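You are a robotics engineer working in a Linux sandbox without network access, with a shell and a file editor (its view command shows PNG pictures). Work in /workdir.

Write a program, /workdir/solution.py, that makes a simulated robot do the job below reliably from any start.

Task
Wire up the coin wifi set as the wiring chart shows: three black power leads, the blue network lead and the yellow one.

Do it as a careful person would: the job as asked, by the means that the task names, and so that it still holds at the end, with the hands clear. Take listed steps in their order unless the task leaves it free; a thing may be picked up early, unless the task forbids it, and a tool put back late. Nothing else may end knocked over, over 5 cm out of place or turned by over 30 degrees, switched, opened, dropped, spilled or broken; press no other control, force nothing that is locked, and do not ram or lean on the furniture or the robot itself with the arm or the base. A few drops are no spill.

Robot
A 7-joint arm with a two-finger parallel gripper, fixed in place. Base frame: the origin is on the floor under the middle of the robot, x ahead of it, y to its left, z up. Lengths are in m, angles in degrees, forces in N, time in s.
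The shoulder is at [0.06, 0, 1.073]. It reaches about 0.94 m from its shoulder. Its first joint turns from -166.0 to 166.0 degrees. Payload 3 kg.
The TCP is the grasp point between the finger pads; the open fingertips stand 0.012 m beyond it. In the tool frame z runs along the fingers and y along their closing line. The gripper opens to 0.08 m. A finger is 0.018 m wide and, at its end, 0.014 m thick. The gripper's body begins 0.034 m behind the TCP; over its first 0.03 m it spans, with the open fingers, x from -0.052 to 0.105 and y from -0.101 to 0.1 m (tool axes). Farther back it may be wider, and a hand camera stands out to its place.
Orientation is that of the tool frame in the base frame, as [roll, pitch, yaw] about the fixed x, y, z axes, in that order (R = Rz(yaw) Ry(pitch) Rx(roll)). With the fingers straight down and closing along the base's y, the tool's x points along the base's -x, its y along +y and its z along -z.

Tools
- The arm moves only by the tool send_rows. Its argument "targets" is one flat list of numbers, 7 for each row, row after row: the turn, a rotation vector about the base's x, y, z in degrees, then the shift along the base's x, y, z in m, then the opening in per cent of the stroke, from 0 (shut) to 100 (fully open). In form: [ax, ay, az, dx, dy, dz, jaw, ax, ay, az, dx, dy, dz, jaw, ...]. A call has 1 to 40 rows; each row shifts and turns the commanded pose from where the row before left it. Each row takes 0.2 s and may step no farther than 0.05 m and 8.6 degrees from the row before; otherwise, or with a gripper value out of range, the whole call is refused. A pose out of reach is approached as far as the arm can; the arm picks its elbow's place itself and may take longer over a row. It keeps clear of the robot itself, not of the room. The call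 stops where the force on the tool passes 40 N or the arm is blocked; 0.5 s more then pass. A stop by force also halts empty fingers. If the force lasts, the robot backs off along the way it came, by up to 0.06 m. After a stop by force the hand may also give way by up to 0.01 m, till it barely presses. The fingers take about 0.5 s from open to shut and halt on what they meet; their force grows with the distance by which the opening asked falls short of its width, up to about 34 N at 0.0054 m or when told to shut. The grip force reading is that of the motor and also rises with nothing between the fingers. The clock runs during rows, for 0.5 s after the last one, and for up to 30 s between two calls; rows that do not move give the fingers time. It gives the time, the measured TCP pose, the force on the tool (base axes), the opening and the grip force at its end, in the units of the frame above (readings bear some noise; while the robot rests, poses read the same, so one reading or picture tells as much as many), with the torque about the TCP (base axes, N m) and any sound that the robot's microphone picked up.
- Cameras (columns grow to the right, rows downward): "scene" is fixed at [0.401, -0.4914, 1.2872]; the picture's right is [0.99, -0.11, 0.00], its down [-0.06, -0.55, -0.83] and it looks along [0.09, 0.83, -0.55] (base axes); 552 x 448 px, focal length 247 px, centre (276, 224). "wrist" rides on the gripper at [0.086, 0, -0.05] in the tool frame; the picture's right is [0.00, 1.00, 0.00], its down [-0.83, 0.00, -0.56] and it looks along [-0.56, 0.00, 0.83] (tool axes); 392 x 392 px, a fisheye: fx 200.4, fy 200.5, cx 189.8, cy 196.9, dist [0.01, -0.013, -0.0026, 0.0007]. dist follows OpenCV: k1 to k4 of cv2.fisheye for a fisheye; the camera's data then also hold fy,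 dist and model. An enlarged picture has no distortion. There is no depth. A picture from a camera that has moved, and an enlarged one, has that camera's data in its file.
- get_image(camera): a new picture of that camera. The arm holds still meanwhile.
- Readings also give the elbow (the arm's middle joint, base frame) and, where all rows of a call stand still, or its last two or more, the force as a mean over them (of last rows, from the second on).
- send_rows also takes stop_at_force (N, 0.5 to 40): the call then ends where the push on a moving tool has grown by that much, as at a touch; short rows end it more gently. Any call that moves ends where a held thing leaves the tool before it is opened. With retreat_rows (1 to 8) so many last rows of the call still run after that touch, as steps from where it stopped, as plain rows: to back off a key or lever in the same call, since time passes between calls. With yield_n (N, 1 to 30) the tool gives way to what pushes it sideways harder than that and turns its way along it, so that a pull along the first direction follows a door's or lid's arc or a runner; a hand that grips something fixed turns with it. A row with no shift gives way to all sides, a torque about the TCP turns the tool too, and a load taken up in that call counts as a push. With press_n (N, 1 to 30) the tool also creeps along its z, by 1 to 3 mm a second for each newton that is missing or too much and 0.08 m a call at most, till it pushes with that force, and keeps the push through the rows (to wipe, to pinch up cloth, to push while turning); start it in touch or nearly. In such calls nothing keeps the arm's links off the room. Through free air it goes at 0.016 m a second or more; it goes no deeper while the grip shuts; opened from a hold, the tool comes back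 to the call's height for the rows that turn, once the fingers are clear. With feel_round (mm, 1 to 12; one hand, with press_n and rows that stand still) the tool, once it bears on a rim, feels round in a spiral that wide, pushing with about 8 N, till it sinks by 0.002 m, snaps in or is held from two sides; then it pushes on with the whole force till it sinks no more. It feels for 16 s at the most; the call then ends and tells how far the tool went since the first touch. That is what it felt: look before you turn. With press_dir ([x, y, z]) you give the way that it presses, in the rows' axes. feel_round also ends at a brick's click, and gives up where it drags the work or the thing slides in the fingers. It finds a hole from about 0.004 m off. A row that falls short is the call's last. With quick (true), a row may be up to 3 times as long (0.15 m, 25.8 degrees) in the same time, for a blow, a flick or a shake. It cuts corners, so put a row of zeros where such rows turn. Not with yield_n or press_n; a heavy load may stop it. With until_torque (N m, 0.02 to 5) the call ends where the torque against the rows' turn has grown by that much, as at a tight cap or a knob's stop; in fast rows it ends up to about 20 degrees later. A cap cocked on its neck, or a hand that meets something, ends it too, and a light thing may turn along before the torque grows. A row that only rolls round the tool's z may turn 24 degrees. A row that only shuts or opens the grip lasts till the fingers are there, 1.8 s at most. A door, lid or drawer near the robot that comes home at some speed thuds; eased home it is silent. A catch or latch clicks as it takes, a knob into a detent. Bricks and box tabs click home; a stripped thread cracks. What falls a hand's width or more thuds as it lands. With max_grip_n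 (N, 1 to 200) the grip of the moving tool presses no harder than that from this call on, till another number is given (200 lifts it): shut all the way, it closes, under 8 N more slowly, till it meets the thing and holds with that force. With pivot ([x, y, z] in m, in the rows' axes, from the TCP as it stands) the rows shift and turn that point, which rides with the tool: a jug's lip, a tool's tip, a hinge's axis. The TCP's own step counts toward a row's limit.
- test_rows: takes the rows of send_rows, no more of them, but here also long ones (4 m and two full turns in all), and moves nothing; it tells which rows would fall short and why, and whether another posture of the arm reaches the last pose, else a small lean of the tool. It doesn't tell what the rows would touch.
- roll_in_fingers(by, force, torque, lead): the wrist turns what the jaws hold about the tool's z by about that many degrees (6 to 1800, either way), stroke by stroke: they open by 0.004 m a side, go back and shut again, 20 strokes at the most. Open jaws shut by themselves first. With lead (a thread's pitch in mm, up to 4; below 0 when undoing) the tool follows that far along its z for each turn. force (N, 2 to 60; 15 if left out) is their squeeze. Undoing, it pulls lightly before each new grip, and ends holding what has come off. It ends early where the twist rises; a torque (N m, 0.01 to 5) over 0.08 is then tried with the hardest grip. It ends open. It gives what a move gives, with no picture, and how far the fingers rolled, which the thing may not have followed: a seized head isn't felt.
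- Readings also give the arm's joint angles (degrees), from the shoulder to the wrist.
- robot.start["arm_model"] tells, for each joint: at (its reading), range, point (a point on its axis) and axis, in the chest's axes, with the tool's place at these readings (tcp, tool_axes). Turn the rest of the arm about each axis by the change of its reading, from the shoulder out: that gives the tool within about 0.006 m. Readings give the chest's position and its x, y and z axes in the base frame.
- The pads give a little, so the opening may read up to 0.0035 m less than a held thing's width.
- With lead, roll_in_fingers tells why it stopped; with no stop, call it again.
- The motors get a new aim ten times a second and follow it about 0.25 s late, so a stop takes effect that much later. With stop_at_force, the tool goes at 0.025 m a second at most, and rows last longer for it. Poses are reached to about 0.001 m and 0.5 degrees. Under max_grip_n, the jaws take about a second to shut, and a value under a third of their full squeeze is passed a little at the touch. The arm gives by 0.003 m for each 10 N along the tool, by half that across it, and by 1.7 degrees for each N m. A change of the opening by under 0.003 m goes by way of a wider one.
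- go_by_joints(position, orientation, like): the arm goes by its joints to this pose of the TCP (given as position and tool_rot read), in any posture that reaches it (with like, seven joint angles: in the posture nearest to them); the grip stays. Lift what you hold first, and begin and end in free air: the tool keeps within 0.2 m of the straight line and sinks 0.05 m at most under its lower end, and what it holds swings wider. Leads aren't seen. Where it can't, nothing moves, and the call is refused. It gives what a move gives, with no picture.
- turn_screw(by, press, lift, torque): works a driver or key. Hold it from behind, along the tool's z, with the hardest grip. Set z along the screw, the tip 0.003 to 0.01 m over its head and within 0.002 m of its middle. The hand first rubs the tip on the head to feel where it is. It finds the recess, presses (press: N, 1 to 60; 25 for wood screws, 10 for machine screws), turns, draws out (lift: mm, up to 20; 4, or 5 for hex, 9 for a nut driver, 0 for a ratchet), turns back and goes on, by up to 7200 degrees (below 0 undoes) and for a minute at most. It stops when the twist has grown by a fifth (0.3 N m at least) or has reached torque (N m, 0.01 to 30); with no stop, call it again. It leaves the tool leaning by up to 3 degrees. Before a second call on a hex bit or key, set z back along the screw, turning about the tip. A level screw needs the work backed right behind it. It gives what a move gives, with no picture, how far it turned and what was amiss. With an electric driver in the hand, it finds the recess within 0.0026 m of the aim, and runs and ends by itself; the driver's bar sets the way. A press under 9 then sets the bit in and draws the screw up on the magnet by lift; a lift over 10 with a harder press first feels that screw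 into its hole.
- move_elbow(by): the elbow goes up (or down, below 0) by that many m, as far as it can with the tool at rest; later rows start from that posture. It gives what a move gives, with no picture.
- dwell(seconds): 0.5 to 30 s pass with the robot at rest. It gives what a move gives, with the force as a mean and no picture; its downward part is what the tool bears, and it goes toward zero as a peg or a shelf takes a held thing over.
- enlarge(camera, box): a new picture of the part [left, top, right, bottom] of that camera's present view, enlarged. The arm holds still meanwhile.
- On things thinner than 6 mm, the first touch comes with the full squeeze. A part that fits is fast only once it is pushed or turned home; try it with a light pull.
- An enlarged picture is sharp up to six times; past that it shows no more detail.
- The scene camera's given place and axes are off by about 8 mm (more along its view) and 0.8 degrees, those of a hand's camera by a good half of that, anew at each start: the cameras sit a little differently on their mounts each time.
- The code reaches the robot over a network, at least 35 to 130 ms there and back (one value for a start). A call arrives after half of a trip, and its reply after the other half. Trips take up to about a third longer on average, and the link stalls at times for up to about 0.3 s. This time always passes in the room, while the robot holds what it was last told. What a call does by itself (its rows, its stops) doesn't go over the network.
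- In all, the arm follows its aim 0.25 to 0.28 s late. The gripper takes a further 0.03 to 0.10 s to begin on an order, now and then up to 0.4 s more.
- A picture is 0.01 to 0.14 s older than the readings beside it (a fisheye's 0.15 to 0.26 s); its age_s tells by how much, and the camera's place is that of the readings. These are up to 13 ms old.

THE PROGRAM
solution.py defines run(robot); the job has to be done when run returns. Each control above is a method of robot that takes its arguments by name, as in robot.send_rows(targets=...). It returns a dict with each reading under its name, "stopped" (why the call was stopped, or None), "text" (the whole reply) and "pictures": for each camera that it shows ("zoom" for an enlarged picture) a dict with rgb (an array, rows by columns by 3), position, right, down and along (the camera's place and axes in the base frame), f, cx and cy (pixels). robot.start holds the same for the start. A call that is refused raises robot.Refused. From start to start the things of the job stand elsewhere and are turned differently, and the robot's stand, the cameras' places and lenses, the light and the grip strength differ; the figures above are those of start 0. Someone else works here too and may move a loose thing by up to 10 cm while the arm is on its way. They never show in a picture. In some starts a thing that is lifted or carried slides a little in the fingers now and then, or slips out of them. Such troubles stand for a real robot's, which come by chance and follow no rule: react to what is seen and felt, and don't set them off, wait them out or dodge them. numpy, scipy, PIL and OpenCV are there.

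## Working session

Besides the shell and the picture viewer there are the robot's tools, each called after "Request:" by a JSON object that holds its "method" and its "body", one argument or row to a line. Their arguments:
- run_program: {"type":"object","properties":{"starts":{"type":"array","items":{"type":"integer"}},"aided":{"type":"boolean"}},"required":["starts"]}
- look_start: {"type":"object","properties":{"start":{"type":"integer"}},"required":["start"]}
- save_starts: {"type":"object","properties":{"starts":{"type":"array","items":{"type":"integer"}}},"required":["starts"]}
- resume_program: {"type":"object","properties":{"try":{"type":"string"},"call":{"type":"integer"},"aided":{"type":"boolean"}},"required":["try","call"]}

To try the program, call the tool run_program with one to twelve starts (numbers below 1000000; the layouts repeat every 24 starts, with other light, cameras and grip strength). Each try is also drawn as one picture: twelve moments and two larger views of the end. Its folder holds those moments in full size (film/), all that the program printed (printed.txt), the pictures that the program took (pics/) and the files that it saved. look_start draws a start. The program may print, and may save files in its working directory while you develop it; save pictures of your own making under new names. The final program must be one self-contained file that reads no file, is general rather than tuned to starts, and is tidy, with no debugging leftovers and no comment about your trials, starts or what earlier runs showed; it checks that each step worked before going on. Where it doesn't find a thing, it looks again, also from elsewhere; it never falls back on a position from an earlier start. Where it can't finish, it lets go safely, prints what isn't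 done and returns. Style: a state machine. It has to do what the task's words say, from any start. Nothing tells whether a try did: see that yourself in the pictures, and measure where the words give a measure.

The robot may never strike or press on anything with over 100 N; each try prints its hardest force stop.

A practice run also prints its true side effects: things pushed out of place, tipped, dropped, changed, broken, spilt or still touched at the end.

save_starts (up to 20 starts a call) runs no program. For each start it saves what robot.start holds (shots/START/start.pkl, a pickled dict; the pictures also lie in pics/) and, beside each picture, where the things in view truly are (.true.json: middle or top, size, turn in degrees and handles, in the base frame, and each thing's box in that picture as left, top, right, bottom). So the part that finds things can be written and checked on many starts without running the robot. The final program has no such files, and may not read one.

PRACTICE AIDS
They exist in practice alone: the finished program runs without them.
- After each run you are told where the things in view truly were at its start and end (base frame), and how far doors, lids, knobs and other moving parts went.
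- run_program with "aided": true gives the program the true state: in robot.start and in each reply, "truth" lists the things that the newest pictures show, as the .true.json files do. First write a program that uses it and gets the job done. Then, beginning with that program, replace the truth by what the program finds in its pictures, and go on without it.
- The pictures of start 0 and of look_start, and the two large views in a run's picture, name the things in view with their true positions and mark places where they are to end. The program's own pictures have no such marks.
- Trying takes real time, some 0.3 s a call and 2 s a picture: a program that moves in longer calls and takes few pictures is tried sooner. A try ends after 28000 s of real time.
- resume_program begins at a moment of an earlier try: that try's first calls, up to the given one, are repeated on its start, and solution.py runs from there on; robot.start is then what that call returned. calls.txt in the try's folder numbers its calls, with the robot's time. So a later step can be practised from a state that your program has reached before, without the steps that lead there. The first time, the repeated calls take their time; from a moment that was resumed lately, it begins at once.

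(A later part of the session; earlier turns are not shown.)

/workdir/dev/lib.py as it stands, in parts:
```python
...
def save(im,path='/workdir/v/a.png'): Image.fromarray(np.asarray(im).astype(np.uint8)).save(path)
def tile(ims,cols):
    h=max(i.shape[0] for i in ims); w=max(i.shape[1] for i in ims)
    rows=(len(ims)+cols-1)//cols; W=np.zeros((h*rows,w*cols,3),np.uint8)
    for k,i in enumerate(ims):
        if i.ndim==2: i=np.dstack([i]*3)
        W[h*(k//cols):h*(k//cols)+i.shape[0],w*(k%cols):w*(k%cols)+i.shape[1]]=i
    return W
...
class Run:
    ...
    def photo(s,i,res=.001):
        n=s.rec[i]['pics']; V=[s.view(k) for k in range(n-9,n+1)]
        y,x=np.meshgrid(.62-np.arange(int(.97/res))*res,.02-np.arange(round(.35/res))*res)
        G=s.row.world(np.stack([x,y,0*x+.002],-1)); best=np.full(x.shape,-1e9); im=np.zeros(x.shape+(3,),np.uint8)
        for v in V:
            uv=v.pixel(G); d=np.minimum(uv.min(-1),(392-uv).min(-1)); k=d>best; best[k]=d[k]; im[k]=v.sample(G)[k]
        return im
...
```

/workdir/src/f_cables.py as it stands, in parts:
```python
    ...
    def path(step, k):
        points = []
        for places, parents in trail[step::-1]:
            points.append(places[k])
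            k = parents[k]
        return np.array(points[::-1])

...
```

```bash
cd /workdir && cat src/h_job.py
```

```text
# ---------------------------------------------------------------- the job

# The wiring chart: the two sockets of each lead, by its colour.
CHART = {"black": [("hub 24 V", "aerial 24 V"), ("hub 9 V", "modem 9 V"), ("hub 5 V", "timer 5 V")],
         "blue": [("modem LAN", "timer NET IN")], "yellow": [("timer NET OUT", "aerial LAN")]}
TRIES = 20                  # for each lead
HOME = -0.0135              # a plug's middle when it is fully in
CARRY_Z = 0.06
AHEAD = np.array([1.0, 0.0, 0.0])
LEANS = [(0, 0), (5, 0), (9, 0), (13, 0), (14, 8), (16, 12), (20, 14)]      # pitch and roll of the hand at ever farther sockets
DROOP = {"power": 20, "net": 14}                # how far a plug that won't go in is likely to point down
SEATED_GRIP = np.array([0.004, 0, -0.007])      # from the TCP to the middle of a plug that is gripped in its socket

# Camera place and hand pitch for a look over the whole table.
LOOKOUTS = [((-0.15, 0.12, 0.45), -26), ((-0.21, 0.19, 0.45), -19), ((-0.19, 0.05, 0.45), -21)]

# Camera place, hand angles and devices for the pictures that fix the row and the camera's mount.
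SURVEY = [((-0.20, 0.33, 0.17), (0, 15, 0), ("modem", "hub")), ((-0.15, 0.28, 0.19), (40, -15, 0), ("modem",)),
          ((-0.15, 0.28, 0.17), (-45, 0, 10), ("hub",)), ((-0.17, 0.10, 0.12), (0, 20, -15), ("hub", "timer")),
          ((-0.17, -0.06, 0.22), (30, -15, 0), ("timer",)), ((-0.17, -0.10, 0.15), (-25, 10, 15), ("timer", "aerial"))]


def seated(colour, socket):
    return Plug(colour, socket_place(socket) + HOME * AHEAD, 0, 1.0)


def other_end(socket):
    return next(b if a == socket else a for wires in CHART.values() for a, b in wires if socket in (a, b))


def shut_in(plug, socket):
    """Whether a plug in the socket would hang over this one."""
    return plug.p[0] > -0.1 and abs(plug.p[1] - SOCKETS[socket][1]) < 0.035


def peril(plug):
    """From 0 to 2: how surely a plug and its half of the lead would slide over the table's edge if left alone."""
    return ramp(fold([plug])[0], TABLE_EDGE + 0.01, TABLE_EDGE - 0.01) * (1 + ramp(plug.p[0], TABLE_EDGE + 0.1, TABLE_EDGE + 0.02))


class Step:
    """One thing to do with a lead: the state that begins it, the plug, its mate and where the plug is to go."""

    def __init__(self, cost, state, plug, mate, grasp, socket=None):
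        self.cost, self.state, self.plug, self.mate, self.grasp, self.socket = cost, state, plug, mate, grasp, socket
        self.fold = fold([plug])            # what the cable swings about
        self.askew = False                  # whether a network plug turned out not to lie flat
        self.droop = 0                      # how far the plug's tip is taken to point down in the fingers
        self.line = None                    # the course of a lead that is pinched
        self.landing = None                 # where the mate is to lie if the lead is hoisted
        self.shunned = np.zeros((0, 2))     # places that the plug has to keep away from


class Job:
    """A state machine: each state is a method that returns the next one, or None at the end."""

    def __init__(self, robot):
        self.arm, self.pairing = Arm(robot), Pairing()
        self.plugged, self.loose = {}, []           # plugs by their socket, and those on the table
        self.doubtful, self.felt = [], []           # sockets to be checked by touch, and those that were
        self.depths = {}                            # how deep the plugs showed in their sockets once they were home
        self.failures, self.pinches = [], []        # plugs that could not be taken, and spots that were pinched
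        self.unplugged, self.straightened = [], set()       # sockets that were emptied again, and leads just pulled straight
        self.tries, self.idle_looks = {wire: 0 for wires in CHART.values() for wire in wires}, 0
        self.sheet = self.step = self.held = None

    # ------------------------------------------------ helpers

    def room(self):
        return Room(self.plugged.values())

    def plugs(self):
        return [*self.plugged.values(), *self.loose]

    def pairs(self, colour):
        """The two plugs of each lead of a colour; None stands for one that isn't seen."""
        if colour == "black":
            return self.pairing.pairs()
        return [([plug for plug in self.plugs() if plug.colour == colour] + [None, None])[:2]]

    def mate(self, plug):
        return next((a if b is plug else b for a, b in self.pairs(plug.colour) if plug in (a, b)), None)

    def empty(self, wire):
        return [socket for socket in wire if socket not in self.plugged]

    def pose_at(self, socket, held=SEATED_GRIP):
        """The hand's place and angles with a plug in the socket: upright, or leaning towards the shoulder to reach it."""
        p = socket_place(socket) + HOME * AHEAD
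        side = np.sign(p[1] - self.arm.frame.local(SHOULDER)[1]) * (SOCKETS[socket][0] == "power")
        for pitch, roll in LEANS:
            angles = np.array([0, pitch, side * roll], float)
            if self.arm.reaches(p - SEATED_GRIP, angles):
                break
        return p - turn(AHEAD, angles[2]) @ held, angles

    def pitch_at(self, socket):
        return self.pose_at(socket)[1][1]

    def has_crept(self, socket):
        """Whether a pull on its cable has drawn a plug out a little since it was pushed home."""
        depth = depth_in_socket(self.sheet, self.plugged[socket])
        self.depths[socket] = min(max(self.depths.get(socket, depth), depth), 0)
        return depth < self.depths[socket] - 0.0014

    def has_failed(self, plug):
        """How often a plug could not be taken from where it lies."""
        return sum(old.offset(plug) < 0.01 for old in self.failures)

    def plan_grasp(self, plug, pitch=0.0):
        grasp = plan_grasp(self.sheet, relief(self.sheet, plug, self.plugs()), self.room(), self.arm, plug, pitch)
        if grasp:
            grasp.cost += REMEDY_COST * self.has_failed(plug)
        return grasp

    def plan_pinch(self, plug, mate):
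        """A step that moves a plug by its cable, pinched as near to the plug as the fingers have room; or None."""
        line, heights = course(self.sheet, plug, mate, self.plugs()), relief(self.sheet, plug, self.plugs())
        colour, room, best = (plug or mate).colour, self.room(), None
        for k in range(int((PLUG_LENGTH + 0.018) / STRIDE), min(len(line) - 4, int(0.75 * CABLE_LENGTH[colour] / STRIDE))):
            cost = 15 * (k * STRIDE - PLUG_LENGTH) + 3 * sum(np.linalg.norm(line[k] - old) < 0.02 for old in self.pinches)
            if not best or PINCH_COST[KIND[colour]] + cost < best.grasp.cost:
                grasp = pinch_at(self.sheet, heights, room, self.arm, colour, line[k], bearing(line[k - 3] - line[k + 3]))
                if grasp:
                    grasp.cost += cost
                    best = Step(0.9, self.pinch, plug or Plug(colour, np.r_[line[8], PLUG_Z], 0), mate, grasp)
                    best.line = line
        return best

    def plan_landing(self, step, plug, pivot, radius, margin=0.06, reach=0.72, taut=False):
        """Where a plug is best laid down in this step, out of the way of the leads that come before its own."""
        shunned = [step.shunned]
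        for colour in itertools.takewhile(plug.colour.__ne__, CHART):
            for a, b in filter(self.empty, CHART[colour]):
                shunned += [np.linspace(stub(a), stub(b), 20) - [out, 0] for out in (0.02, 0.06, 0.1)]
        tethers = [(self.arm.frame.local(SHOULDER), 0, reach)]
        if taut:
            tethers.append((pivot, radius - 0.005, radius + 0.005))
        elif step.mate in self.plugged.values():
            tethers.append((step.mate.p, 0, CABLE_LENGTH[plug.colour] - 0.02))
        others = [p for p in self.loose if p is not step.plug and (p is not step.mate or plug is step.plug)]
        heights = relief(self.sheet, step.plug, self.plugs())
        return plan_landing(self.sheet, heights, plug, pivot, radius, margin, tethers, others, np.vstack(shunned))

    def plan_hoist(self, step):
        """The step, made to lift the whole lead by its plug and lay it out afresh."""
        length, near = CABLE_LENGTH[step.plug.colour], Plug(step.plug.colour, np.r_[stub(other_end(step.socket)), PLUG_Z], 0)
        pivot, margin = stub(step.socket) - [0.06, 0], 0.12 if near.kind == "power" else 0.08
        step.landing = self.plan_landing(step, near, pivot, 0.82 * length, margin, min(1.15 - length, 0.72))
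        step.cost = 0.1 * (step.grasp.cost - step.landing.score)
        return step

    def plan_unplug(self, plug, mate):
        socket = next(name for name, inside in self.plugged.items() if inside is plug)
        grasp = Grasp(7 + 3 * self.unplugged.count(socket), *self.pose_at(socket), 2 * HALF_WIDTH[plug.kind] + 0.01)
        return Step(0, self.unplug, plug, mate, grasp, socket)

    def travel(self, p, angles, height=0.085, arch=0.0, step=0.035, **options):
        arm = self.arm
        angles = np.r_[arm.wrist_yaw(p, angles[0]), angles[1:]]
        for _ in range(3):
            stops = self.room().route((arm.p, arm.angles), (p, angles), arm.opening, height, arch)
            if arm.send(arm.rows(stops, step), **options) or arm.stopped:
                break
            arm.move(np.r_[min(arm.p[0], -0.1), arm.p[1], max(arm.p[2], 0.13)], (arm.angles[0], 0, 0), stop_at_force=5)
            if arm.p[2] > 0.08:
                arm.relax()
        return not arm.stopped and np.linalg.norm(arm.p - p) < 0.01

    def carry_to(self, p, yaw, **options):
        """Take what is held there in an arch, so that its cable swings over the other leads."""
        angles, arch = (yaw, self.step.grasp.angles[1], 0), 0.2 * CABLE_LENGTH[self.step.plug.colour]
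        return self.travel(p, angles, CARRY_Z, arch, 0.02, **options)

    def point_camera(self, place, angles):
        self.travel(np.array(place) - hand_axes(*angles) @ CAMERA, angles)
        if self.arm.p[2] > 0.3:
            self.arm.relax()
        return self.arm.look()

    def close_up(self, grasp):
        """A sheet of the table round a grasp, seen from just above it."""
        arm, room, angles = self.arm, self.room(), np.array([grasp.angles[0], 0, 0])
        arm.opening = grasp.opening
        for ahead in (0.045, 0.02, 0.0):
            p = np.r_[(grasp.p + ahead * heading(angles[0]))[:2], 0.085]
            if room.lowest(p, angles, arm.opening) < 0.07:
                break
        self.travel(p, angles)
        view = arm.zoom(arm.look(), np.r_[grasp.p[:2], PLUG_Z] + block(-0.05, 0.05, 0.05, 0) @ turn(UP, angles[0]).T)
        return Sheet([view], arm.frame, grasp.p[:2] - 0.07, grasp.p[:2] + 0.07, 0.0004)

    def come_down(self, grasp):
        """Lower the open fingers into a grasp; False if something is in the way."""
        arm, above = self.arm, grasp.p + 0.014 * UP
        arm.opening, angles = grasp.opening, np.r_[arm.wrist_yaw(above, grasp.angles[0]), grasp.angles[1:]]
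        if not (self.travel(above + 0.012 * UP, angles, height=0.07) and arm.settle(above, angles)):
            return False
        if abs(arm.angles - angles).max() > 3:
            return False
        if arm.move(grasp.p, angles, step=0.0012, stop_at_force=3) and np.linalg.norm(grasp.p - arm.p) > 0.0006:
            arm.move(grasp.p, angles, stop_at_force=3)
        reached = arm.p[2] < grasp.top
        if reached and (arm.stopped or arm.force[2] > 2):
            arm.move(arm.p + 0.0007 * UP)
        return reached

    def shut_on_plug(self):
        """Shut lightly, and squeeze only if the plug alone is between the fingers."""
        arm, step = self.arm, self.step
        arm.grip(0, 8)
        widest = 0.0132 if step.plug.kind == "power" else 0.0162 if step.grasp.cost > 1 else 0.019
        if 0.009 < arm.gap < widest:
            arm.grip(0)
        step.askew = step.plug.kind == "net" and not 0.0126 < arm.gap < 0.0158
        return 0.009 < arm.gap < widest

    def shed(self, end):
        """Tip the held plug's tail (1) or its tip (-1) down, so that a cable that lies across it slides off."""
        arm, sign = self.arm, -end if self.step.grasp.backwards else end
        p = np.r_[min(arm.p[0], -0.1), arm.p[1], 0.12]
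        if self.travel(p, (np.clip(arm.angles[0], *(arm.wrist_middle(p) + np.array([-130, 130]))), 0, 0), CARRY_Z, step=0.015):
            for pitch in (55, 40, 25):
                tipped, level = (arm.angles[0], sign * pitch, 0), (arm.angles[0], 0, 0)
                room = arm.reaches(p, tipped) and self.room().lowest(p, tipped, arm.gap) < p[2] - 0.01
                if room and arm.can_follow([(p, tipped), (p, level)]):
                    arm.move(p, tipped)
                    arm.rest(1.0)
                    arm.move(p, level)
                    break

    def holding(self):
        return self.arm.gap > 0.007

    def let_go(self, opening):
        """Open so far, rise clear of the devices and open fully, so that nothing rides along."""
        arm = self.arm
        arm.grip(opening)
        arm.move(np.r_[arm.p[:2], max(arm.p[2], 0.075)], step=0.012)
        arm.grip(STROKE)

    # ------------------------------------------------ finding things

    def find_devices(self):
        arm = self.arm
        views = [View(picture) for picture in arm.reply["pictures"].values()]
        arm.move(np.r_[arm.p[:2], 1.1])
        for way in (45, 0, -45, 20, 80, None):
            row, misfit = find_row(views)
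            if misfit < 0.7:
                arm.move(row.world([-0.2, 0.1, 0.35]), (row.yaw, 0, 0))
                row, misfit = find_row([arm.look()])
                if misfit < 0.45:
                    arm.work_in(row)
                    return self.survey
            if way is not None:
                arm.move(0.4 * heading(way) + 1.15 * UP, (way, 15, 0))
                views = [arm.look()]
        print("The coin wifi set was not found.")
        return self.finish

    def survey(self):
        arm, sightings = self.arm, []
        for nearer in (0.0, 0.02, -0.02):
            for place, angles, devices in SURVEY:
                wide = self.point_camera(place + nearer * UP, angles)
                for device in devices:
                    expected = {name: socket_place(name) for name in SOCKETS if name.startswith(device)}
                    view = arm.zoom(wide, np.vstack([p + block(0, 0, 0.025, 0.02) for p in expected.values()]))
                    sightings += [(view, *found) for found in find_sockets(view, arm.frame, expected, 0.025).items()]
            if len(sightings) >= 10:
                row, arm.mount, miss = adjust(sightings, arm.frame)
                arm.work_in(row)
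                if len({name.split()[0] for (_, name, _), m in zip(sightings, miss) if m < 0.6}) >= 3 and np.median(miss) < 0.5:
                    return self.scan
        print("The sockets were not found.")
        return self.finish

    def scan(self):
        """Look over the whole table, from another place each time that a look has led to nothing."""
< truncated lines 283-360 >
...self.plan_hoist(step) if step.socket else step]
        steps = []
        for (plug, mate), socket in itertools.product(ends, self.empty(wire)):
            if grasps.get(plug) and grasps[plug].cost <= limit and (mate or self.idle_looks):
                pitch = self.pitch_at(socket)
                grasp = self.plan_grasp(plug, pitch) if pitch else None
                if not grasp or grasp.cost > limit + 1:
                    grasp = grasps[plug]
                cost = 0.15 * grasp.cost + 0.7 * (grasp.angles[1] < pitch) + self.harm(plug, mate, socket)
                step = Step(cost, self.make_way, plug, mate, grasp, socket)
                stuck = not mate or mate in grasps and mate.p[0] > -0.1 and (
                    not grasps[mate] or grasps[mate].cost > 8 or shut_in(mate, socket))
                steps.append(self.plan_hoist(step) if stuck else step)
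        return steps

    def harm(self, plug, mate, socket):
        """How much plugging this in would cover or drag the plugs that are still loose."""
        leg = Leg([p for p in (plug, mate) if p in self.loose], socket)
        legs, cost = [leg], 0.0
        if mate in self.loose:
            legs.append(Leg([plug, mate], other_end(socket)))
            cost += 1.5 * leg.covers(mate) + 15 * leg.pull + 0.5 * (leg.swing(plug) > leg.swing(mate))
            cost += 5 * (mate.p[0] - plug.p[0]) + 4 * max(peril(mate) - max(peril(plug), 1.4), 0)
        for leg, p in itertools.product(legs, (p for p in self.loose if p not in (plug, mate))):
            cost += 1.5 * leg.covers(p) + 0.5 * leg.covers(p, 0.27) if p.colour == plug.colour else 0.4 * leg.covers(p)
        return cost

    def make_way(self):
        """First lay a plug of another lead aside, if the next step would leave that lead with no end to take it by."""
        step = self.step
        for colour in CHART:
            for pair in self.pairs(colour):
                ends = sorted((plug for plug in pair if plug in self.loose), key=lambda plug: plug.p[0])
                if step.plug in pair or not any(shut_in(plug, step.socket) for plug in ends):
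                    continue
                grasps = {plug: grasp for plug in ends for grasp in [self.plan_grasp(plug)] if grasp and grasp.cost < 8}
                if grasps and all(shut_in(plug, step.socket) for plug in grasps):
                    plug = min(grasps, key=lambda plug: grasps[plug].cost)
                    self.step = Step(0, None, plug, self.mate(plug), grasps[plug])
                    self.step.shunned = Leg([step.plug], step.socket).line
                    return self.approach
        return self.approach

    # ------------------------------------------------ bringing a plug into the open

    def pinch(self):
        """Look at the cable from close by, and pinch it lightly."""
        arm, step = self.arm, self.step
        self.pinches.append(step.grasp.p[:2])
        sheet, flip = self.close_up(step.grasp), 180 * step.grasp.backwards
        xy, yaw = fit_cable(sheet, step.plug.colour, step.grasp.p[:2], step.grasp.angles[0] - flip)
        grasp = pinch_at(sheet, relief(sheet, None, []), self.room(), arm, step.plug.colour, xy, yaw)
        if not grasp:
            return self.choose
        step.grasp = grasp
        for _ in range(3 if self.come_down(grasp) else 0):
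            arm.grip(0.002)
            if 0.0024 < arm.gap < 0.005:
                return self.shift
            arm.grip(grasp.opening)
        self.let_go(0.016)
        return self.scan

    def shift(self):
        """Draw the plug out backwards and up, and lay it on a free place."""
        arm, step, line = self.arm, self.step, self.step.line
        k = np.linalg.norm(line - arm.p[:2], axis=1).argmin()
        ahead, pivot, yaw = k * STRIDE - PLUG_LENGTH / 2, line[:k + 60][-1], arm.angles[0] - 180 * step.grasp.backwards
        laid = self.plan_landing(step, step.plug, pivot, ahead + np.linalg.norm(line[k] - pivot))
        angles, end = (laid.yaw + 180 * step.grasp.backwards, 0, 0), laid.p - ahead * heading(laid.yaw) + 0.011 * UP
        top = np.r_[(laid.p - min(ahead, 0.05) * heading(laid.yaw))[:2], 0.04 + 0.9 * min(ahead, 0.3)]
        if step.mate in self.plugged.values():
            held, leash = step.mate.rear(), CABLE_LENGTH[step.plug.colour] - ahead - 0.02
            top, end = (held + (p - held) * min(leash / np.linalg.norm(p - held), 1) for p in (top, end))
        back = arm.p - 0.035 * heading(yaw) + 0.035 * UP
        back[0] = min(back[0], max(arm.p[0], -0.11))
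        done = (arm.move(back, step=0.005, stop_at_force=5) and self.travel(top, angles, top[2], step=0.01, stop_at_force=5)
                and self.room().free([(arm.p, arm.angles), (end, arm.angles)], arm.opening)
                and arm.move(end, step=0.01, stop_at_force=4))
        if not done:
            arm.move(np.r_[arm.p[:2], max(0.02, self.room().lowest(arm.p, arm.angles, 0.02))], step=0.01, stop_at_force=4)
        self.pairing.moved(step.plug, laid if done else None)
        self.let_go(0.016)
        return self.scan

    # ------------------------------------------------ moving a plug by its body

    def approach(self):
        """Look at the plug again from close by, and plan its grasp from that."""
        step, plug = self.step, self.step.plug
        sheet = self.close_up(step.grasp)
        seen = fit_plug(sheet, plug, 0.011, 12)
        if seen.score < 0.3 or seen.offset(plug) > 0.013:
            self.failures.append(plug)
            return self.scan
        others = [Plug(p.colour, p.p + seen.p - plug.p, p.yaw) for p in self.plugs() if p is not plug]
        grasp = plan_grasp(sheet, relief(sheet, seen, [seen, *others]), self.room(), self.arm, seen, step.grasp.angles[1])
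        if not grasp or grasp.cost > max(step.grasp.cost + 3, REMEDY_COST):
            self.failures.append(plug)
            return self.choose
        plug.p, plug.yaw, step.grasp = seen.p, seen.yaw, grasp
        return self.take

    def take(self):
        arm, step, plug = self.arm, self.step, self.step.plug
        self.pairing.moved(plug, plug)
        if not (self.come_down(step.grasp) and self.shut_on_plug()):
            return self.give_up
        ready = step.socket and not step.grasp.backwards
        if ready and step.askew:
            if step.mate in self.plugged.values():
                self.straightened ^= {plug.colour}
                if plug.colour not in self.straightened:
                    self.let_go(step.grasp.opening)
                    self.step = self.plan_hoist(self.plan_unplug(step.mate, plug))
                    return self.unplug
            elif not self.has_failed(plug):
                return self.give_up
        self.held = np.array([(plug.p - arm.p) @ heading(plug.yaw), 0, (plug.p[2] - arm.p[2]) / heading(arm.angles[2])[0]])
        arm.move(np.r_[arm.p[:2], 0.035], step=0.006)
        heights = relief(self.sheet, plug, self.plugs())
        for end, stretch in ((-1, (0.006, 0.036)), (1, (-0.09, -0.012))):
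            if lies_across(self.sheet, heights, plug, *stretch):
                self.shed(end)
        if not self.holding():
            return self.give_up
        if ready and step.askew:
            return self.straighten if step.mate in self.plugged.values() else self.hoist
        if ready and step.grasp.angles[1] >= self.pitch_at(step.socket):
            return self.hoist if step.landing else self.carry
        return self.lay_down

    def give_up(self):
        """Leave the plug where it lies, and think the less of that grasp."""
        self.failures.append(self.step.plug)
        self.let_go(self.step.grasp.opening)
        return self.scan

    def unplug(self):
        """Draw a plug out of its socket, since that is the wrong one or since its mate can't be reached."""
        arm, step, self.held = self.arm, self.step, SEATED_GRIP
        socket = self.plan_unplug(step.plug, step.mate).socket
        self.unplugged.append(socket)
        if not (self.come_down(step.grasp) and self.shut_on_plug() and arm.move(np.r_[-0.05, arm.p[1:]], step=0.002)):
            self.let_go(step.grasp.opening)
            return self.scan
        del self.plugged[socket]
        arm.heard = arm.heard.replace("pop", "", 1)
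        return self.hoist if step.landing else self.lay_down

    def hoist(self):
        """Lift the plug until its whole lead hangs free, and trail that out so that the mate lies flat on a free place."""
        arm, step, length = self.arm, self.step, CABLE_LENGTH[self.step.plug.colour]
        landing, height = step.landing or self.plan_hoist(step).landing, length + 0.06
        foot, end = np.array([-0.17, np.clip(arm.p[1], -0.2, 0.3), 0.14]), landing.p - 0.8 * length * heading(landing.yaw)
        end = np.array([min(end[0], -0.12), end[1], 0.55 * height])
        yaw = wrap(landing.yaw + 180)
        yaw -= 90 * np.sign(yaw) * step.askew
        if not (self.carry_to(foot, yaw) and arm.move(np.r_[foot[:2], height], stop_at_force=5) and self.holding()):
            arm.move(foot, step=0.02)
            return self.lay_down
        arm.move(np.r_[(landing.p + 0.06 * heading(yaw))[:2], height], step=0.012)
        arm.rest(3.0)
        arm.move(end, step=0.012)
        self.pairing.moved(step.mate, landing)
        step.fold = (landing.p + end)[:2] / 2
        return self.carry if self.holding() and not step.askew else self.lay_down

    def straighten(self):
        """Pull the lead straight from its plugged end, so that its own twist rolls the plug flat once it is let go."""
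        arm, step, length = self.arm, self.step, CABLE_LENGTH[self.step.plug.colour] + 0.02
        step.fold = step.mate.rear()[:2]
        yaw = self.plan_landing(step, step.plug, step.fold, length, margin=0.05, taut=True).yaw
        slack, taut = (np.r_[step.fold, 0.05] + (length - less) * heading(yaw) for less in (0.1, 0.03))
        if not (self.carry_to(slack, yaw, stop_at_force=6) and arm.move(taut, step=0.005, stop_at_force=3)):
            return self.lay_down
        arm.press(heading(yaw), 2.5, 35)
        arm.move(np.r_[(arm.p - 0.008 * heading(yaw))[:2], 0.026], step=0.003, stop_at_force=4)
        self.let_go(0.03)
        return self.scan

    def carry(self):
        arm, (before, angles) = self.arm, self.pose_at(self.step.socket, self.held + 0.02 * AHEAD)
        angles[1] = min(angles[1] + self.step.droop, 27)
        if self.carry_to(np.r_[-0.075, before[1], CARRY_Z], 0):
            if arm.move(before, angles, step=0.008) and arm.settle(before, angles) and self.holding():
                return self.insert
        return self.lay_down

    def insert(self):
        """Push the plug in, feeling for the hole if need be, until it snaps home."""
        arm, snaps = self.arm, self.arm.heard.count("snap")
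        arm.move(arm.p + 0.027 * AHEAD, step=0.0015, stop_at_force=16)
        for spiral in (4, 7):
            if arm.heard.count("snap") == snaps and self.holding():
                arm.press(AHEAD, 18, 10, feel_round=spiral)
        return self.try_hold if arm.heard.count("snap") > snaps else self.withdraw

    def try_hold(self):
        """A plug that is home stands a light pull."""
        arm, x = self.arm, self.arm.p[0]
        arm.press(-AHEAD, 3, 5)
        if arm.p[0] < x - 0.005 or not self.holding():
            return self.withdraw
        arm.move(arm.p + 0.008 * AHEAD, step=0.001, stop_at_force=14)
        return self.leave_in

    def withdraw(self):
        """Back off. A kink may have held the plug's tail up on the table, so it is tried once more with its tip raised."""
        self.arm.move(np.r_[-0.05, self.arm.p[1:]], step=0.005)
        if not self.holding():
            return self.leave_in
        if not self.step.droop:
            self.step.droop = DROOP[self.step.plug.kind]
            self.held = self.held + np.radians(self.step.droop) * np.array([0.0045, 0, 0.0115])
            return self.carry
        return self.lay_down

    def leave_in(self):
        """Leave the plug in its socket; one that has slipped from the fingers there is to be felt for."""
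        step = self.step
        self.plugged[step.socket] = seated(step.plug.colour, step.socket)
        self.pairing.moved(step.plug, self.plugged[step.socket])
        self.depths.pop(step.socket, None)
        if not self.holding():
            self.doubtful.append(step.socket)
        self.let_go(2 * HALF_WIDTH[step.plug.kind] + 0.008)
        return self.check_socket if self.doubtful else self.scan

    def lay_down(self):
        """Put the plug on a free place, from where it can be taken afresh."""
        arm, step, plug, flip = self.arm, self.step, self.step.plug, 180 * self.step.grasp.backwards
        if self.holding():
            plug.p = np.r_[arm.p[:2], PLUG_Z]
            laid = self.plan_landing(step, plug, step.fold, np.linalg.norm(plug.p[:2] - step.fold))
            self.carry_to(laid.p + 0.03 * UP, laid.yaw + flip)
        if self.holding():
            arm.move(np.r_[arm.p[:2], PLUG_Z + 0.001 - self.held[2]], step=0.002, stop_at_force=3)
        self.pairing.moved(plug, Plug(plug.colour, np.r_[arm.p[:2], PLUG_Z], arm.angles[0] + flip) if self.holding() else None)
        self.let_go(0.024)
        return self.scan

    def check_socket(self):
        """Feel for a plug that may have been pulled out, and push it home if it is there."""
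        arm, plug, self.held = self.arm, self.plugged[self.doubtful.pop()], SEATED_GRIP
        step = self.step = self.plan_unplug(plug, self.mate(plug))
        self.felt.append(step.socket)
        del self.plugged[step.socket]
        reached = self.come_down(step.grasp)
        if reached and self.shut_on_plug():
            if step.socket not in self.depths:
                return self.insert
            arm.press(AHEAD, 18, 10, feel_round=4)
            return self.try_hold
        if not reached or self.holding():
            self.plugged[step.socket] = plug
        else:
            self.pairing.moved(plug, None)
        self.let_go(step.grasp.opening)
        return self.check_socket if self.doubtful else self.scan

    def break_off(self):
        """Put down whatever is held, and get clear of it."""
        arm = self.arm
        if arm.opening < 0.005:
            arm.move(np.r_[min(arm.p[0], -0.1), arm.p[1:]], step=0.005)
            arm.move(np.r_[arm.p[:2], 0.02], (arm.angles[0], 0, 0), stop_at_force=3)
        self.let_go(0.024)
        return self.finish

    def finish(self):
        for colour, wires in CHART.items():
            for a, b in filter(self.empty, wires):
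                print(f"Not done: the {colour} lead from {a} to {b}.")


def run(robot):
    job = Job(robot)
    state = job.find_devices
    while state:
        try:
            state = state()
        except robot.Refused as refusal:
            print("The robot refused a call:", refusal)
            state = job.finish if state == job.break_off else job.break_off
```

```bash
cd /workdir && sed -n 281,362p src/h_job.py; cat dev/t18.py; python3 dev/t18.py 046_start82 0-11
```

```text
    def scan(self):
        """Look over the whole table, from another place each time that a look has led to nothing."""
        arm, (place, pitch) = self.arm, LOOKOUTS[self.idle_looks % len(LOOKOUTS)]
        wide = self.point_camera(place, (0, pitch, 0))
        tiles = [arm.zoom(wide, [x, y, 0] + block(-0.11, 0.11, 0.116, 0))
                 for y in place[1] + 0.216 * np.arange(-2, 3) for x in (-0.225, -0.08)]
        self.sheet = Sheet(tiles, arm.frame, (TABLE_EDGE - 0.01, place[1] - 0.54), (0.005, place[1] + 0.54), 0.0006)
        pops, arm.heard = arm.heard.count("pop"), ""
        if pops:
            self.felt.clear()
        bare = [socket for socket, plug in self.plugged.items()
                if socket not in self.felt and fit_plug(self.sheet, plug, 0.006, 6).score < 0.05]
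        self.doubtful = [socket for socket in self.plugged
                         if self.has_crept(socket) and self.felt.count(socket) < 3 or socket in bare or pops > len(bare)]
        return self.check_socket if self.doubtful else self.sort_out

    def sort_out(self):
        """Find the loose plugs, and which of the black ones belong together."""
        self.loose = []
        for colour, wires in CHART.items():
            taken = [plug for plug in self.plugged.values() if plug.colour == colour]
            if len(taken) < 2 * len(wires):
                self.loose += find_plugs(self.sheet, colour, 2 * len(wires) - len(taken), taken)
        if any(map(self.empty, CHART["black"])):
            self.pairing.update(self.sheet, self.plugs())
        return self.choose

    # ------------------------------------------------ deciding

    def choose(self):
        """Go on with the first colour that is open; only if a second look brings no way to do so, turn to a later one."""
        colours = [c for c, wires in CHART.items() if any(self.empty(w) and self.tries[w] < TRIES for w in wires)]
        for colour in colours if self.idle_looks else colours[:1]:
            steps = [(step.cost - self.urgency(pair), step, wire)
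                     for pair, wire in self.share_out(colour) for step in self.steps(pair, wire)]
            if steps:
                _, self.step, wire = min(steps, key=lambda option: option[0])
                self.tries[wire], self.idle_looks = self.tries[wire] + 1, 0
                return self.step.state
        self.idle_looks += 1
        return self.scan if colours and self.idle_looks < len(LOOKOUTS) else self.finish

    def urgency(self, pair):
        """A lead that may slide off the table comes first; then one that is begun, so that leads don't get woven together."""
        return 5 * max((peril(plug) for plug in pair if plug in self.loose), default=0) + 3 * any(
            plug in self.plugged.values() for plug in pair)

    def share_out(self, colour):
        """Give each lead of a colour the two sockets that it reaches with the least dragging."""
        def misfit(pair, wire):
            inside = {socket for socket, plug in self.plugged.items() if plug in pair}
            ends = [plug for plug in pair if plug in self.loose]
            if inside or not ends:
                return 10 * len(inside - set(wire))
            near, far = sorted(Leg(ends, socket).pull for socket in wire)
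            return 3 * near + far

        pairs = self.pairs(colour)
        return zip(pairs, min(itertools.permutations(CHART[colour]), key=lambda wires: sum(map(misfit, pairs, wires))))

    def steps(self, pair, wire):
        """The ways to bring one lead on: to plug in one of its ends, or else to bring one into the open."""
        if self.tries[wire] >= TRIES:
            return []
        ends = [(plug, mate) for plug, mate in (pair, pair[::-1]) if plug in self.loose or mate and not plug and self.idle_looks]
        unplugs = [self.plan_unplug(plug, mate) for plug, mate in (pair, pair[::-1]) if plug in self.plugged.values()]
        for step in unplugs:
            if step.socket not in wire:
                step.cost, step.socket = -1, None
                return [step]
        if not (ends and self.empty(wire)):
            return []
        grasps = {plug: self.plan_grasp(plug) for plug, _ in ends if plug}
        limit = max(REMEDY_COST, min((grasp.cost for grasp in grasps.values() if grasp), default=np.inf))
        if limit > REMEDY_COST:
            remedies = [self.plan_pinch(*end) for end in ends] + unplugs
            remedies = [step for step in remedies if step and step.grasp.cost < limit]
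            if remedies:
                step = min(remedies, key=lambda step: step.grasp.cost)
                return [self.plan_hoist(step) if step.socket else step]
        steps = []
        for (plug, mate), socket in itertools.product(ends, self.empty(wire)):
exec(open('/workdir/dev/lib.py').read())
r=Run(sys.argv[1]); ims=[]; a=sys.argv[2:]
calls=[x['call'] for x in r.rec]
if not a: a=calls
elif '-' in a[0]: lo,hi=map(int,a[0].split('-')); a=[c for c in calls if lo<=c<=hi]
for c in a:
    i=calls.index(int(c)); im=r.photo(i,.001 if len(a)<7 else .0015).copy(); cv2.putText(im,str(c),(5,20),0,.6,(255,0,0),2); ims.append(im)
save(tile(ims,1 if len(ims)<3 else 2 if len(ims)<7 else 3))Traceback (most recent call last):
  File "/workdir/dev/t18.py", line 8, in <module>
    save(tile(ims,1 if len(ims)<3 else 2 if len(ims)<7 else 3))
         ~~~~^^^^^^^^^^^^^^^^^^^^^^^^^^^^^^^^^^^^^^^^^^^^^^^^^
  File "<string>", line 11, in tile
ValueError: max() iterable argument is empty
```

View /workdir/v/a.png

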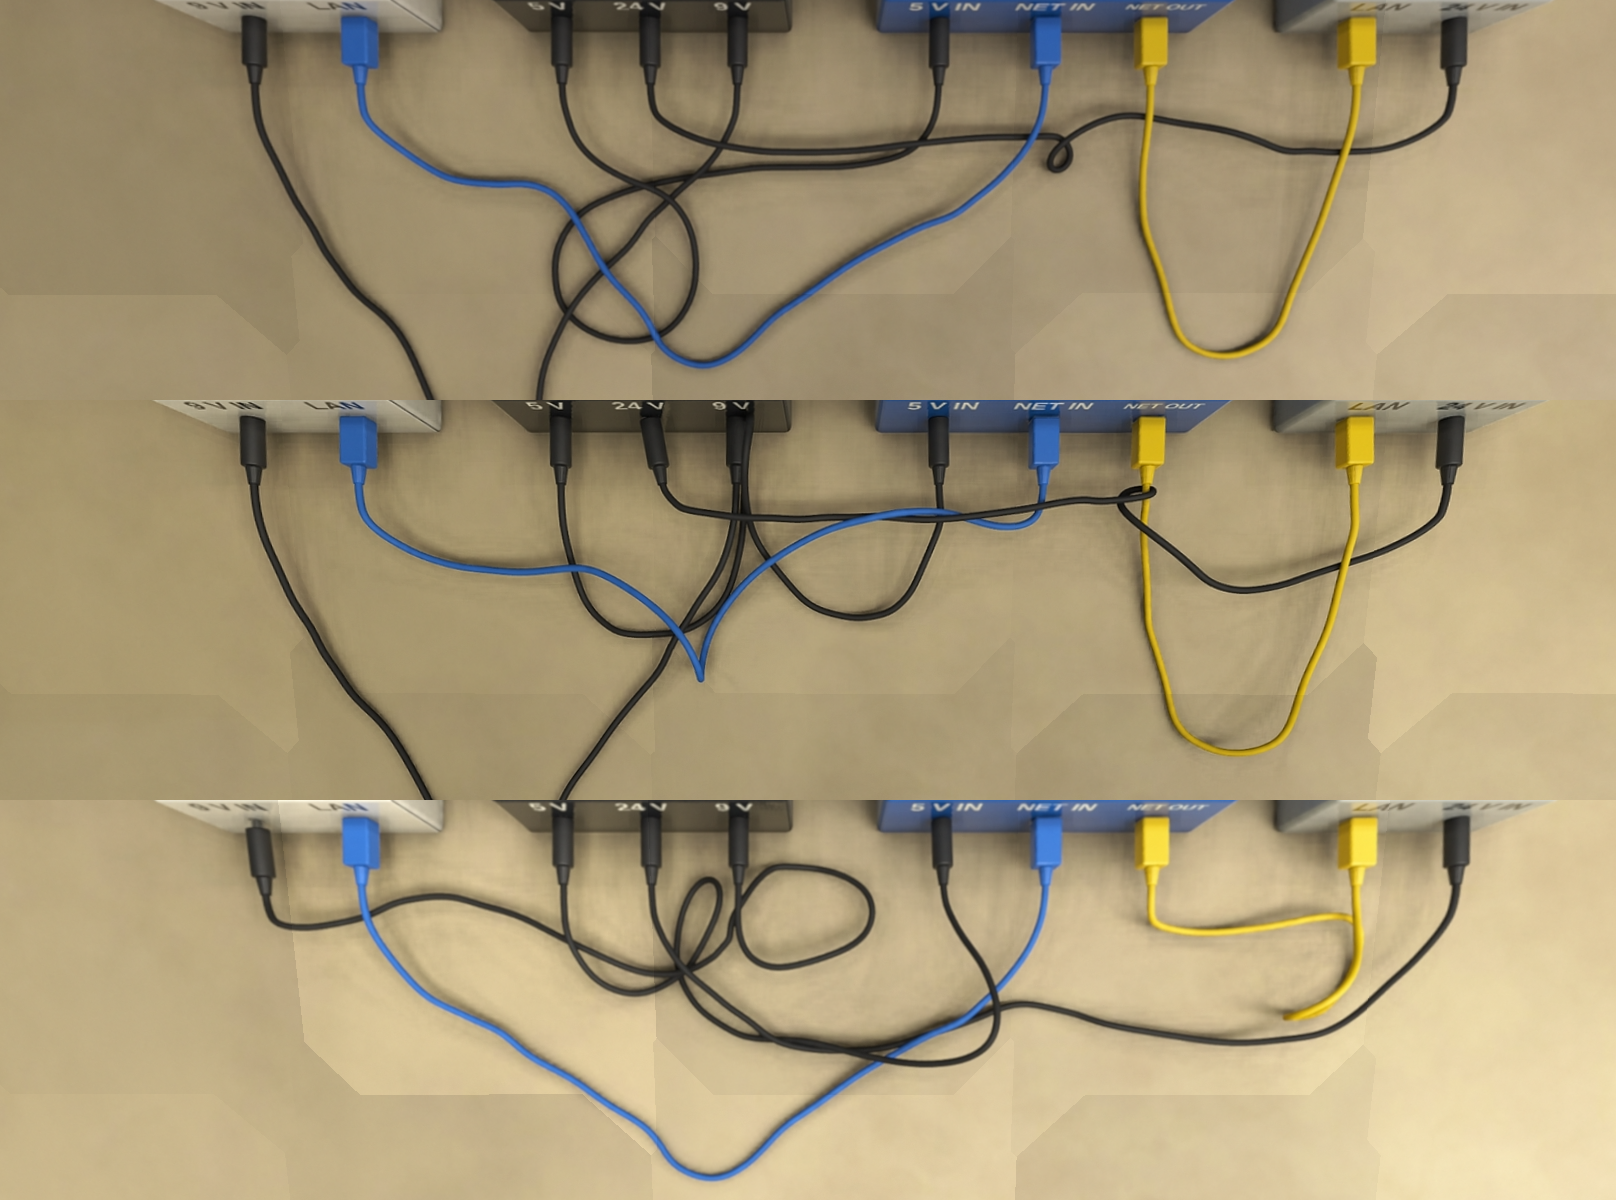

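```bash
cd /workdir && python3 dev/t18.py 046_start82 0-610
```

```text
(no output)
```

View /workdir/v/a.png

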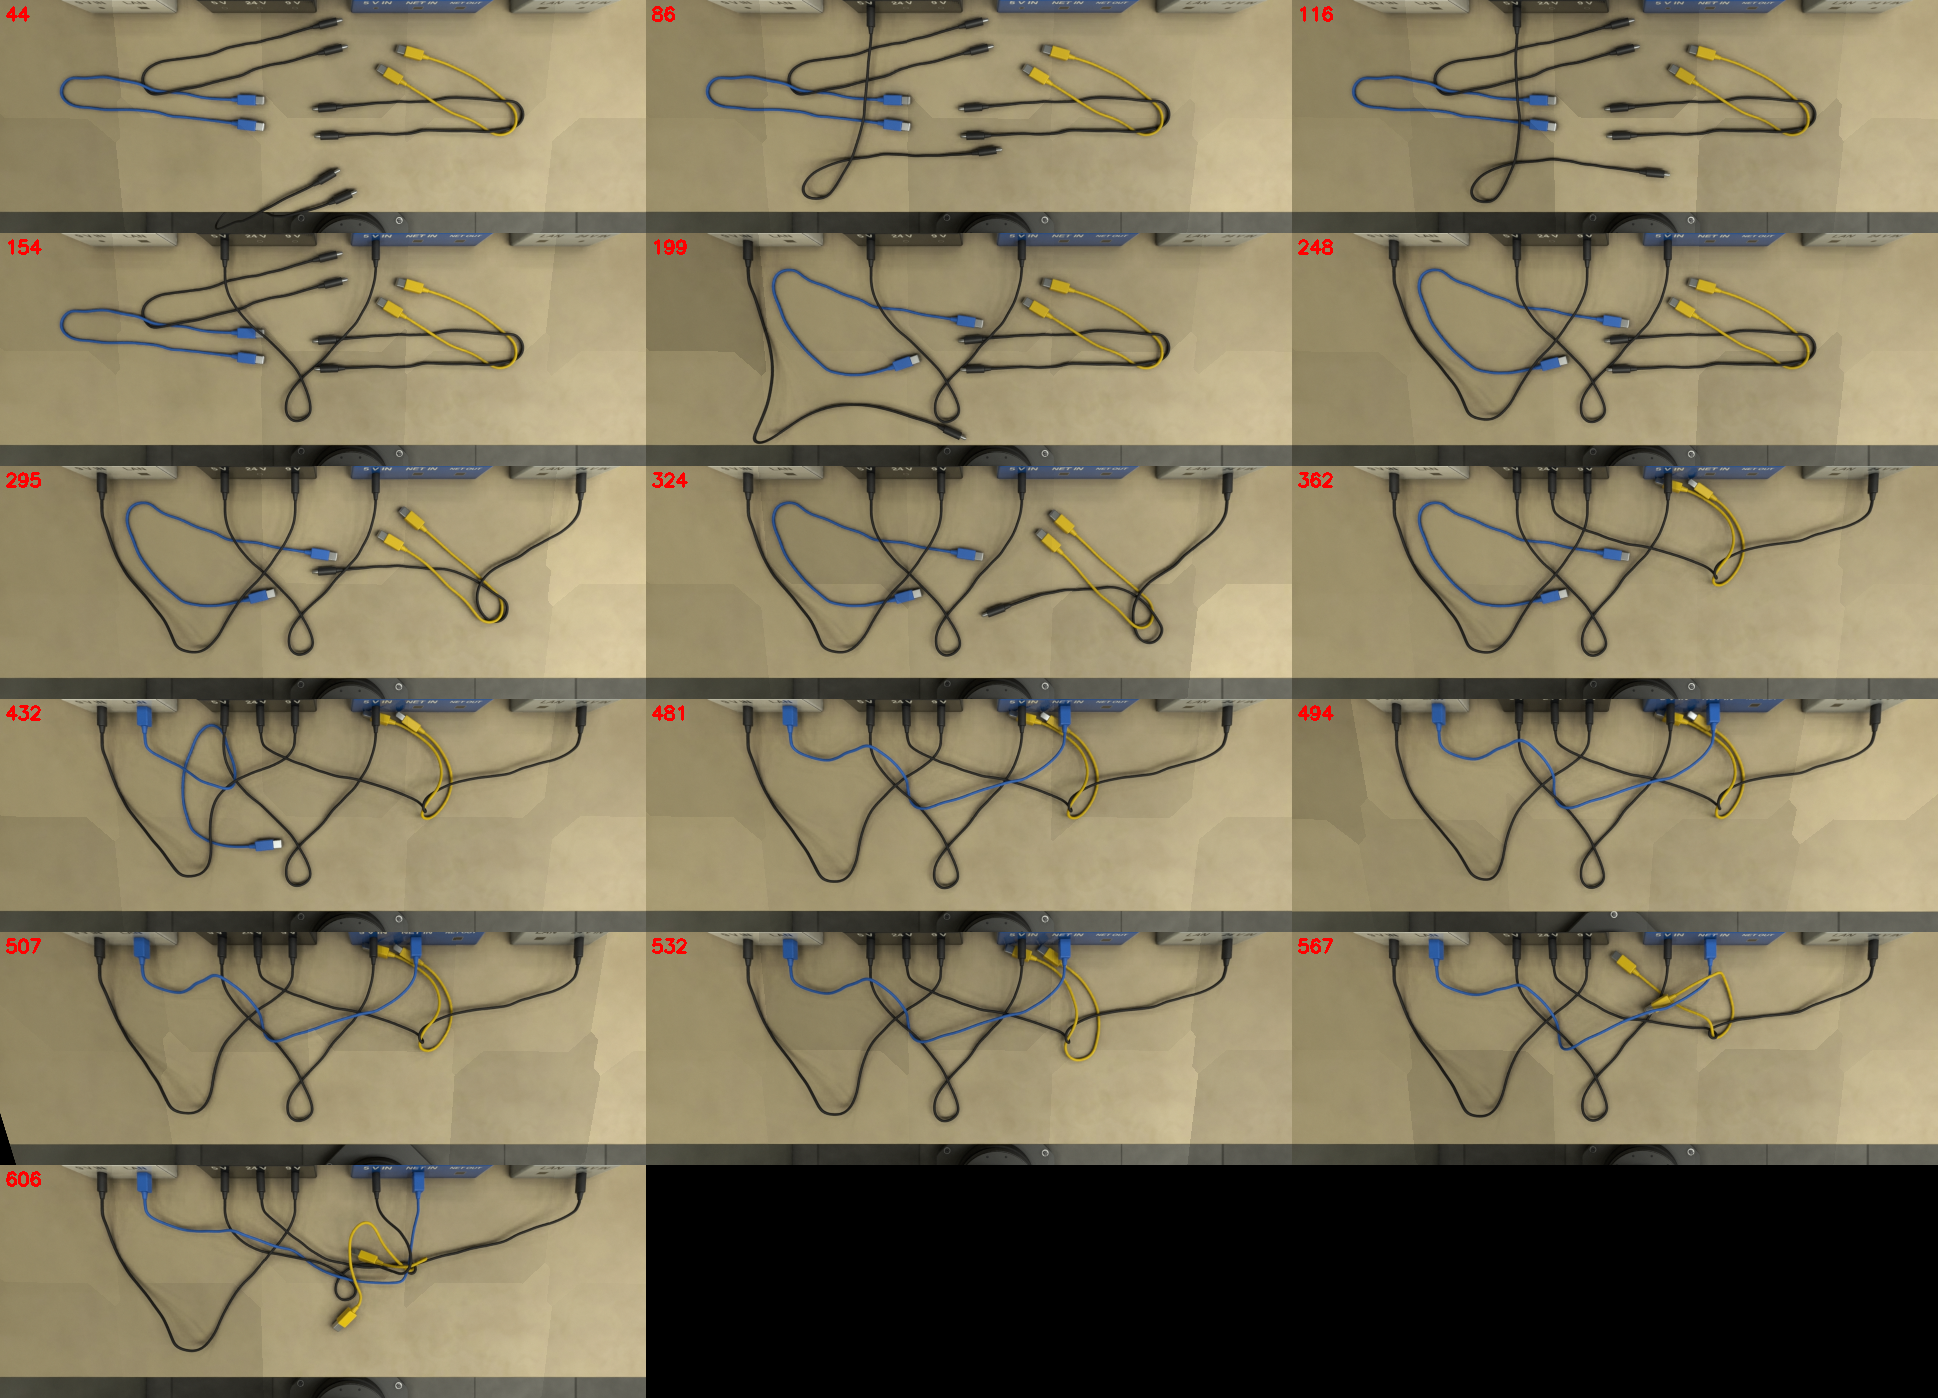

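```bash
cd /workdir && cat dev/lib.py | head -40; for d in runs/03[3-9]_* runs/04[0-6]_*; do [ -f $d/printed.txt ] && echo "$(basename $d | sed 's/_start/\//') $(grep -h plugged $d/printed.txt | sed 's/plugged //; s/tries //')"; done | paste - - - 
```

```text
import glob, json, os, pickle, sys, time
from PIL import Image
for _f in sorted(glob.glob('/workdir/src/*.py')):
    exec(compile(open(_f).read(), _f, 'exec'))
def loadpic(path):
    path=path.replace('.png','')
    d=json.load(open(path+'.json')); d['rgb']=np.array(Image.open(path+'.png').convert('RGB')); return d
def load(path,mount=None): return View(loadpic(path),mount)
def save(im,path='/workdir/v/a.png'): Image.fromarray(np.asarray(im).astype(np.uint8)).save(path)
def tile(ims,cols):
    h=max(i.shape[0] for i in ims); w=max(i.shape[1] for i in ims)
    rows=(len(ims)+cols-1)//cols; W=np.zeros((h*rows,w*cols,3),np.uint8)
    for k,i in enumerate(ims):
        if i.ndim==2: i=np.dstack([i]*3)
        W[h*(k//cols):h*(k//cols)+i.shape[0],w*(k%cols):w*(k%cols)+i.shape[1]]=i
    return W
np.set_printoptions(precision=4,suppress=True,linewidth=170)
class Run:
    def __init__(s,name):
        s.dir=sorted(glob.glob(f'/workdir/runs/{name}*'))[-1]; s.rec=pickle.load(open(s.dir+'/rec.pkl','rb'))
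        s.files=[f for f in sorted(glob.glob(s.dir+'/pics/*.png'),key=lambda f:int(os.path.basename(f).split('_')[0])) if not os.path.basename(f).startswith('000')]
        r=s.rec[0]; s.row=Frame(r['o'],r['yaw']); s.mount=r['mount']
    def view(s,k): return load(s.files[k-1],s.mount)
    def sheet(s,i):
        n=s.rec[i]['pics']; return Sheet([s.view(k) for k in range(n-9,n+1)],s.row,(-.31,-.42),(0.005,.68),.0006)
    def plugged(s,i): return {k:seated(c,k) for k,c in s.rec[i]['plugged'].items()}
    def loose(s,i,sh):
        L=[]
        for c,n in dict(black=6,blue=2,yellow=2).items():
            t=[p for p in s.plugged(i).values() if p.colour==c]
            if len(t)<n: L+=find_plugs(sh,c,n-len(t),t)
        return L
    def photo(s,i,res=.001):
        n=s.rec[i]['pics']; V=[s.view(k) for k in range(n-9,n+1)]
        y,x=np.meshgrid(.62-np.arange(int(.97/res))*res,.02-np.arange(round(.35/res))*res)
        G=s.row.world(np.stack([x,y,0*x+.002],-1)); best=np.full(x.shape,-1e9); im=np.zeros(x.shape+(3,),np.uint8)
        for v in V:
            uv=v.pixel(G); d=np.minimum(uv.min(-1),(392-uv).min(-1)); k=d>best; best[k]=d[k]; im[k]=v.sample(G)[k]
        return im
def pl(p): return p and f"{p.colour[:3]}({p.p[0]*1000:.0f},{p.p[1]*1000:.0f},{p.yaw:.0f}|{p.score:.2f})"
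033/26 2 [20, 20, 20, 20, 20]	033/28 1 [0, 0, 12, 0, 0]	033/42 2 [20, 20, 20, 20, 20]
033/46 2 [20, 20, 20, 20, 20]	034/26 2 [3, 0, 11, 0, 0]	034/31 2 [1, 13, 4, 0, 0]
034/35 4 [20, 20, 20, 20, 20]	034/46 3 [0, 8, 14, 0, 0]	035/48 10 [2, 3, 2, 3, 2]
035/49 10 [2, 2, 5, 3, 4]	035/50 10 [2, 2, 2, 2, 2]	035/51 10 [2, 2, 2, 5, 2]
035/52 10 [2, 2, 3, 2, 3]	035/53 10 [2, 2, 3, 2, 2]	035/54 10 [2, 2, 3, 4, 2]
035/55 10 [3, 2, 2, 2, 2]	035/56 10 [3, 11, 2, 2, 2]	035/57 0 [0, 0, 0, 0, 0]
035/58 10 [4, 3, 3, 2, 4]	035/59 10 [2, 2, 2, 6, 2]	043/50 10 [8, 2, 2, 2, 2]
043/57 1 [3, 0, 4, 0, 0]	044/60 10 [12, 3, 6, 3, 2]	044/61 10 [4, 2, 2, 2, 3]
044/62 10 [2, 2, 2, 3, 2]	044/63 10 [6, 2, 2, 7, 3]	044/64 10 [2, 2, 2, 3, 2]
044/65 10 [2, 2, 6, 2, 6]	044/66 10 [2, 2, 2, 11, 2]	044/67 10 [2, 4, 3, 3, 4]
044/68 10 [2, 2, 2, 2, 4]	044/69 10 [2, 3, 2, 2, 2]	044/70 10 [2, 2, 2, 2, 2]
044/71 6 [2, 2, 3, 10, 0]	045/49 10 [2, 2, 3, 7, 3]	045/56 10 [3, 5, 2, 2, 3]
045/57 10 [5, 5, 4, 2, 2]	045/66 10 [2, 2, 2, 8, 2]	045/68 10 [2, 2, 2, 2, 3]
045/71 10 [2, 2, 3, 2, 3]	045/72 10 [2, 2, 2, 2, 4]	045/73 10 [2, 4, 4, 6, 2]
045/74 10 [2, 2, 2, 2, 2]	045/75 10 [5, 2, 2, 3, 4]	045/76 10 [2, 2, 3, 5, 3]
045/77 10 [2, 2, 4, 2, 2]	046/57 10 [2, 4, 2, 4, 2]	046/78 10 [2, 2, 3, 3, 2]
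046/79 10 [4, 2, 2, 2, 2]	046/80 10 [7, 2, 2, 2, 2]	046/81 10 [2, 5, 3, 5, 2]
046/82 9 [3, 2, 3, 2, 20]	046/83 10 [2, 2, 2, 3, 2]	046/84 10 [2, 2, 3, 3, 3]
046/85 10 [4, 2, 2, 3, 3]	046/86 10 [2, 2, 2, 3, 2]	046/87 10 [4, 2, 2, 4, 3]
046/88 10 [2, 2, 2, 3, 2]		
```

```bash
cd /workdir && cat > dev/t80.py <<'E'
exec(open('/workdir/dev/lib.py').read())
ims=[]
for d in sorted(sum((glob.glob(f'/workdir/runs/{n}_*') for n in sys.argv[1:]),[])):
    r=Run(os.path.basename(d))
    k=[i for i,x in enumerate(r.rec) if sum(c=='black' for c in x['plugged'].values())==6]
    if not k: continue
    im=r.photo(k[0],.002).copy(); cv2.putText(im,os.path.basename(d).replace('_start','/'),(5,165),0,.5,(255,0,0),2); ims.append(im)
save(tile(ims,4))
E
python3 dev/t80.py 035 044 045 046
```

```text
Traceback (most recent call last):
  File "/workdir/dev/t80.py", line 4, in <module>
    r=Run(os.path.basename(d))
  File "<string>", line 20, in __init__
FileNotFoundError: [Errno 2] No such file or directory: '/workdir/runs/035_start57/rec.pkl'
```

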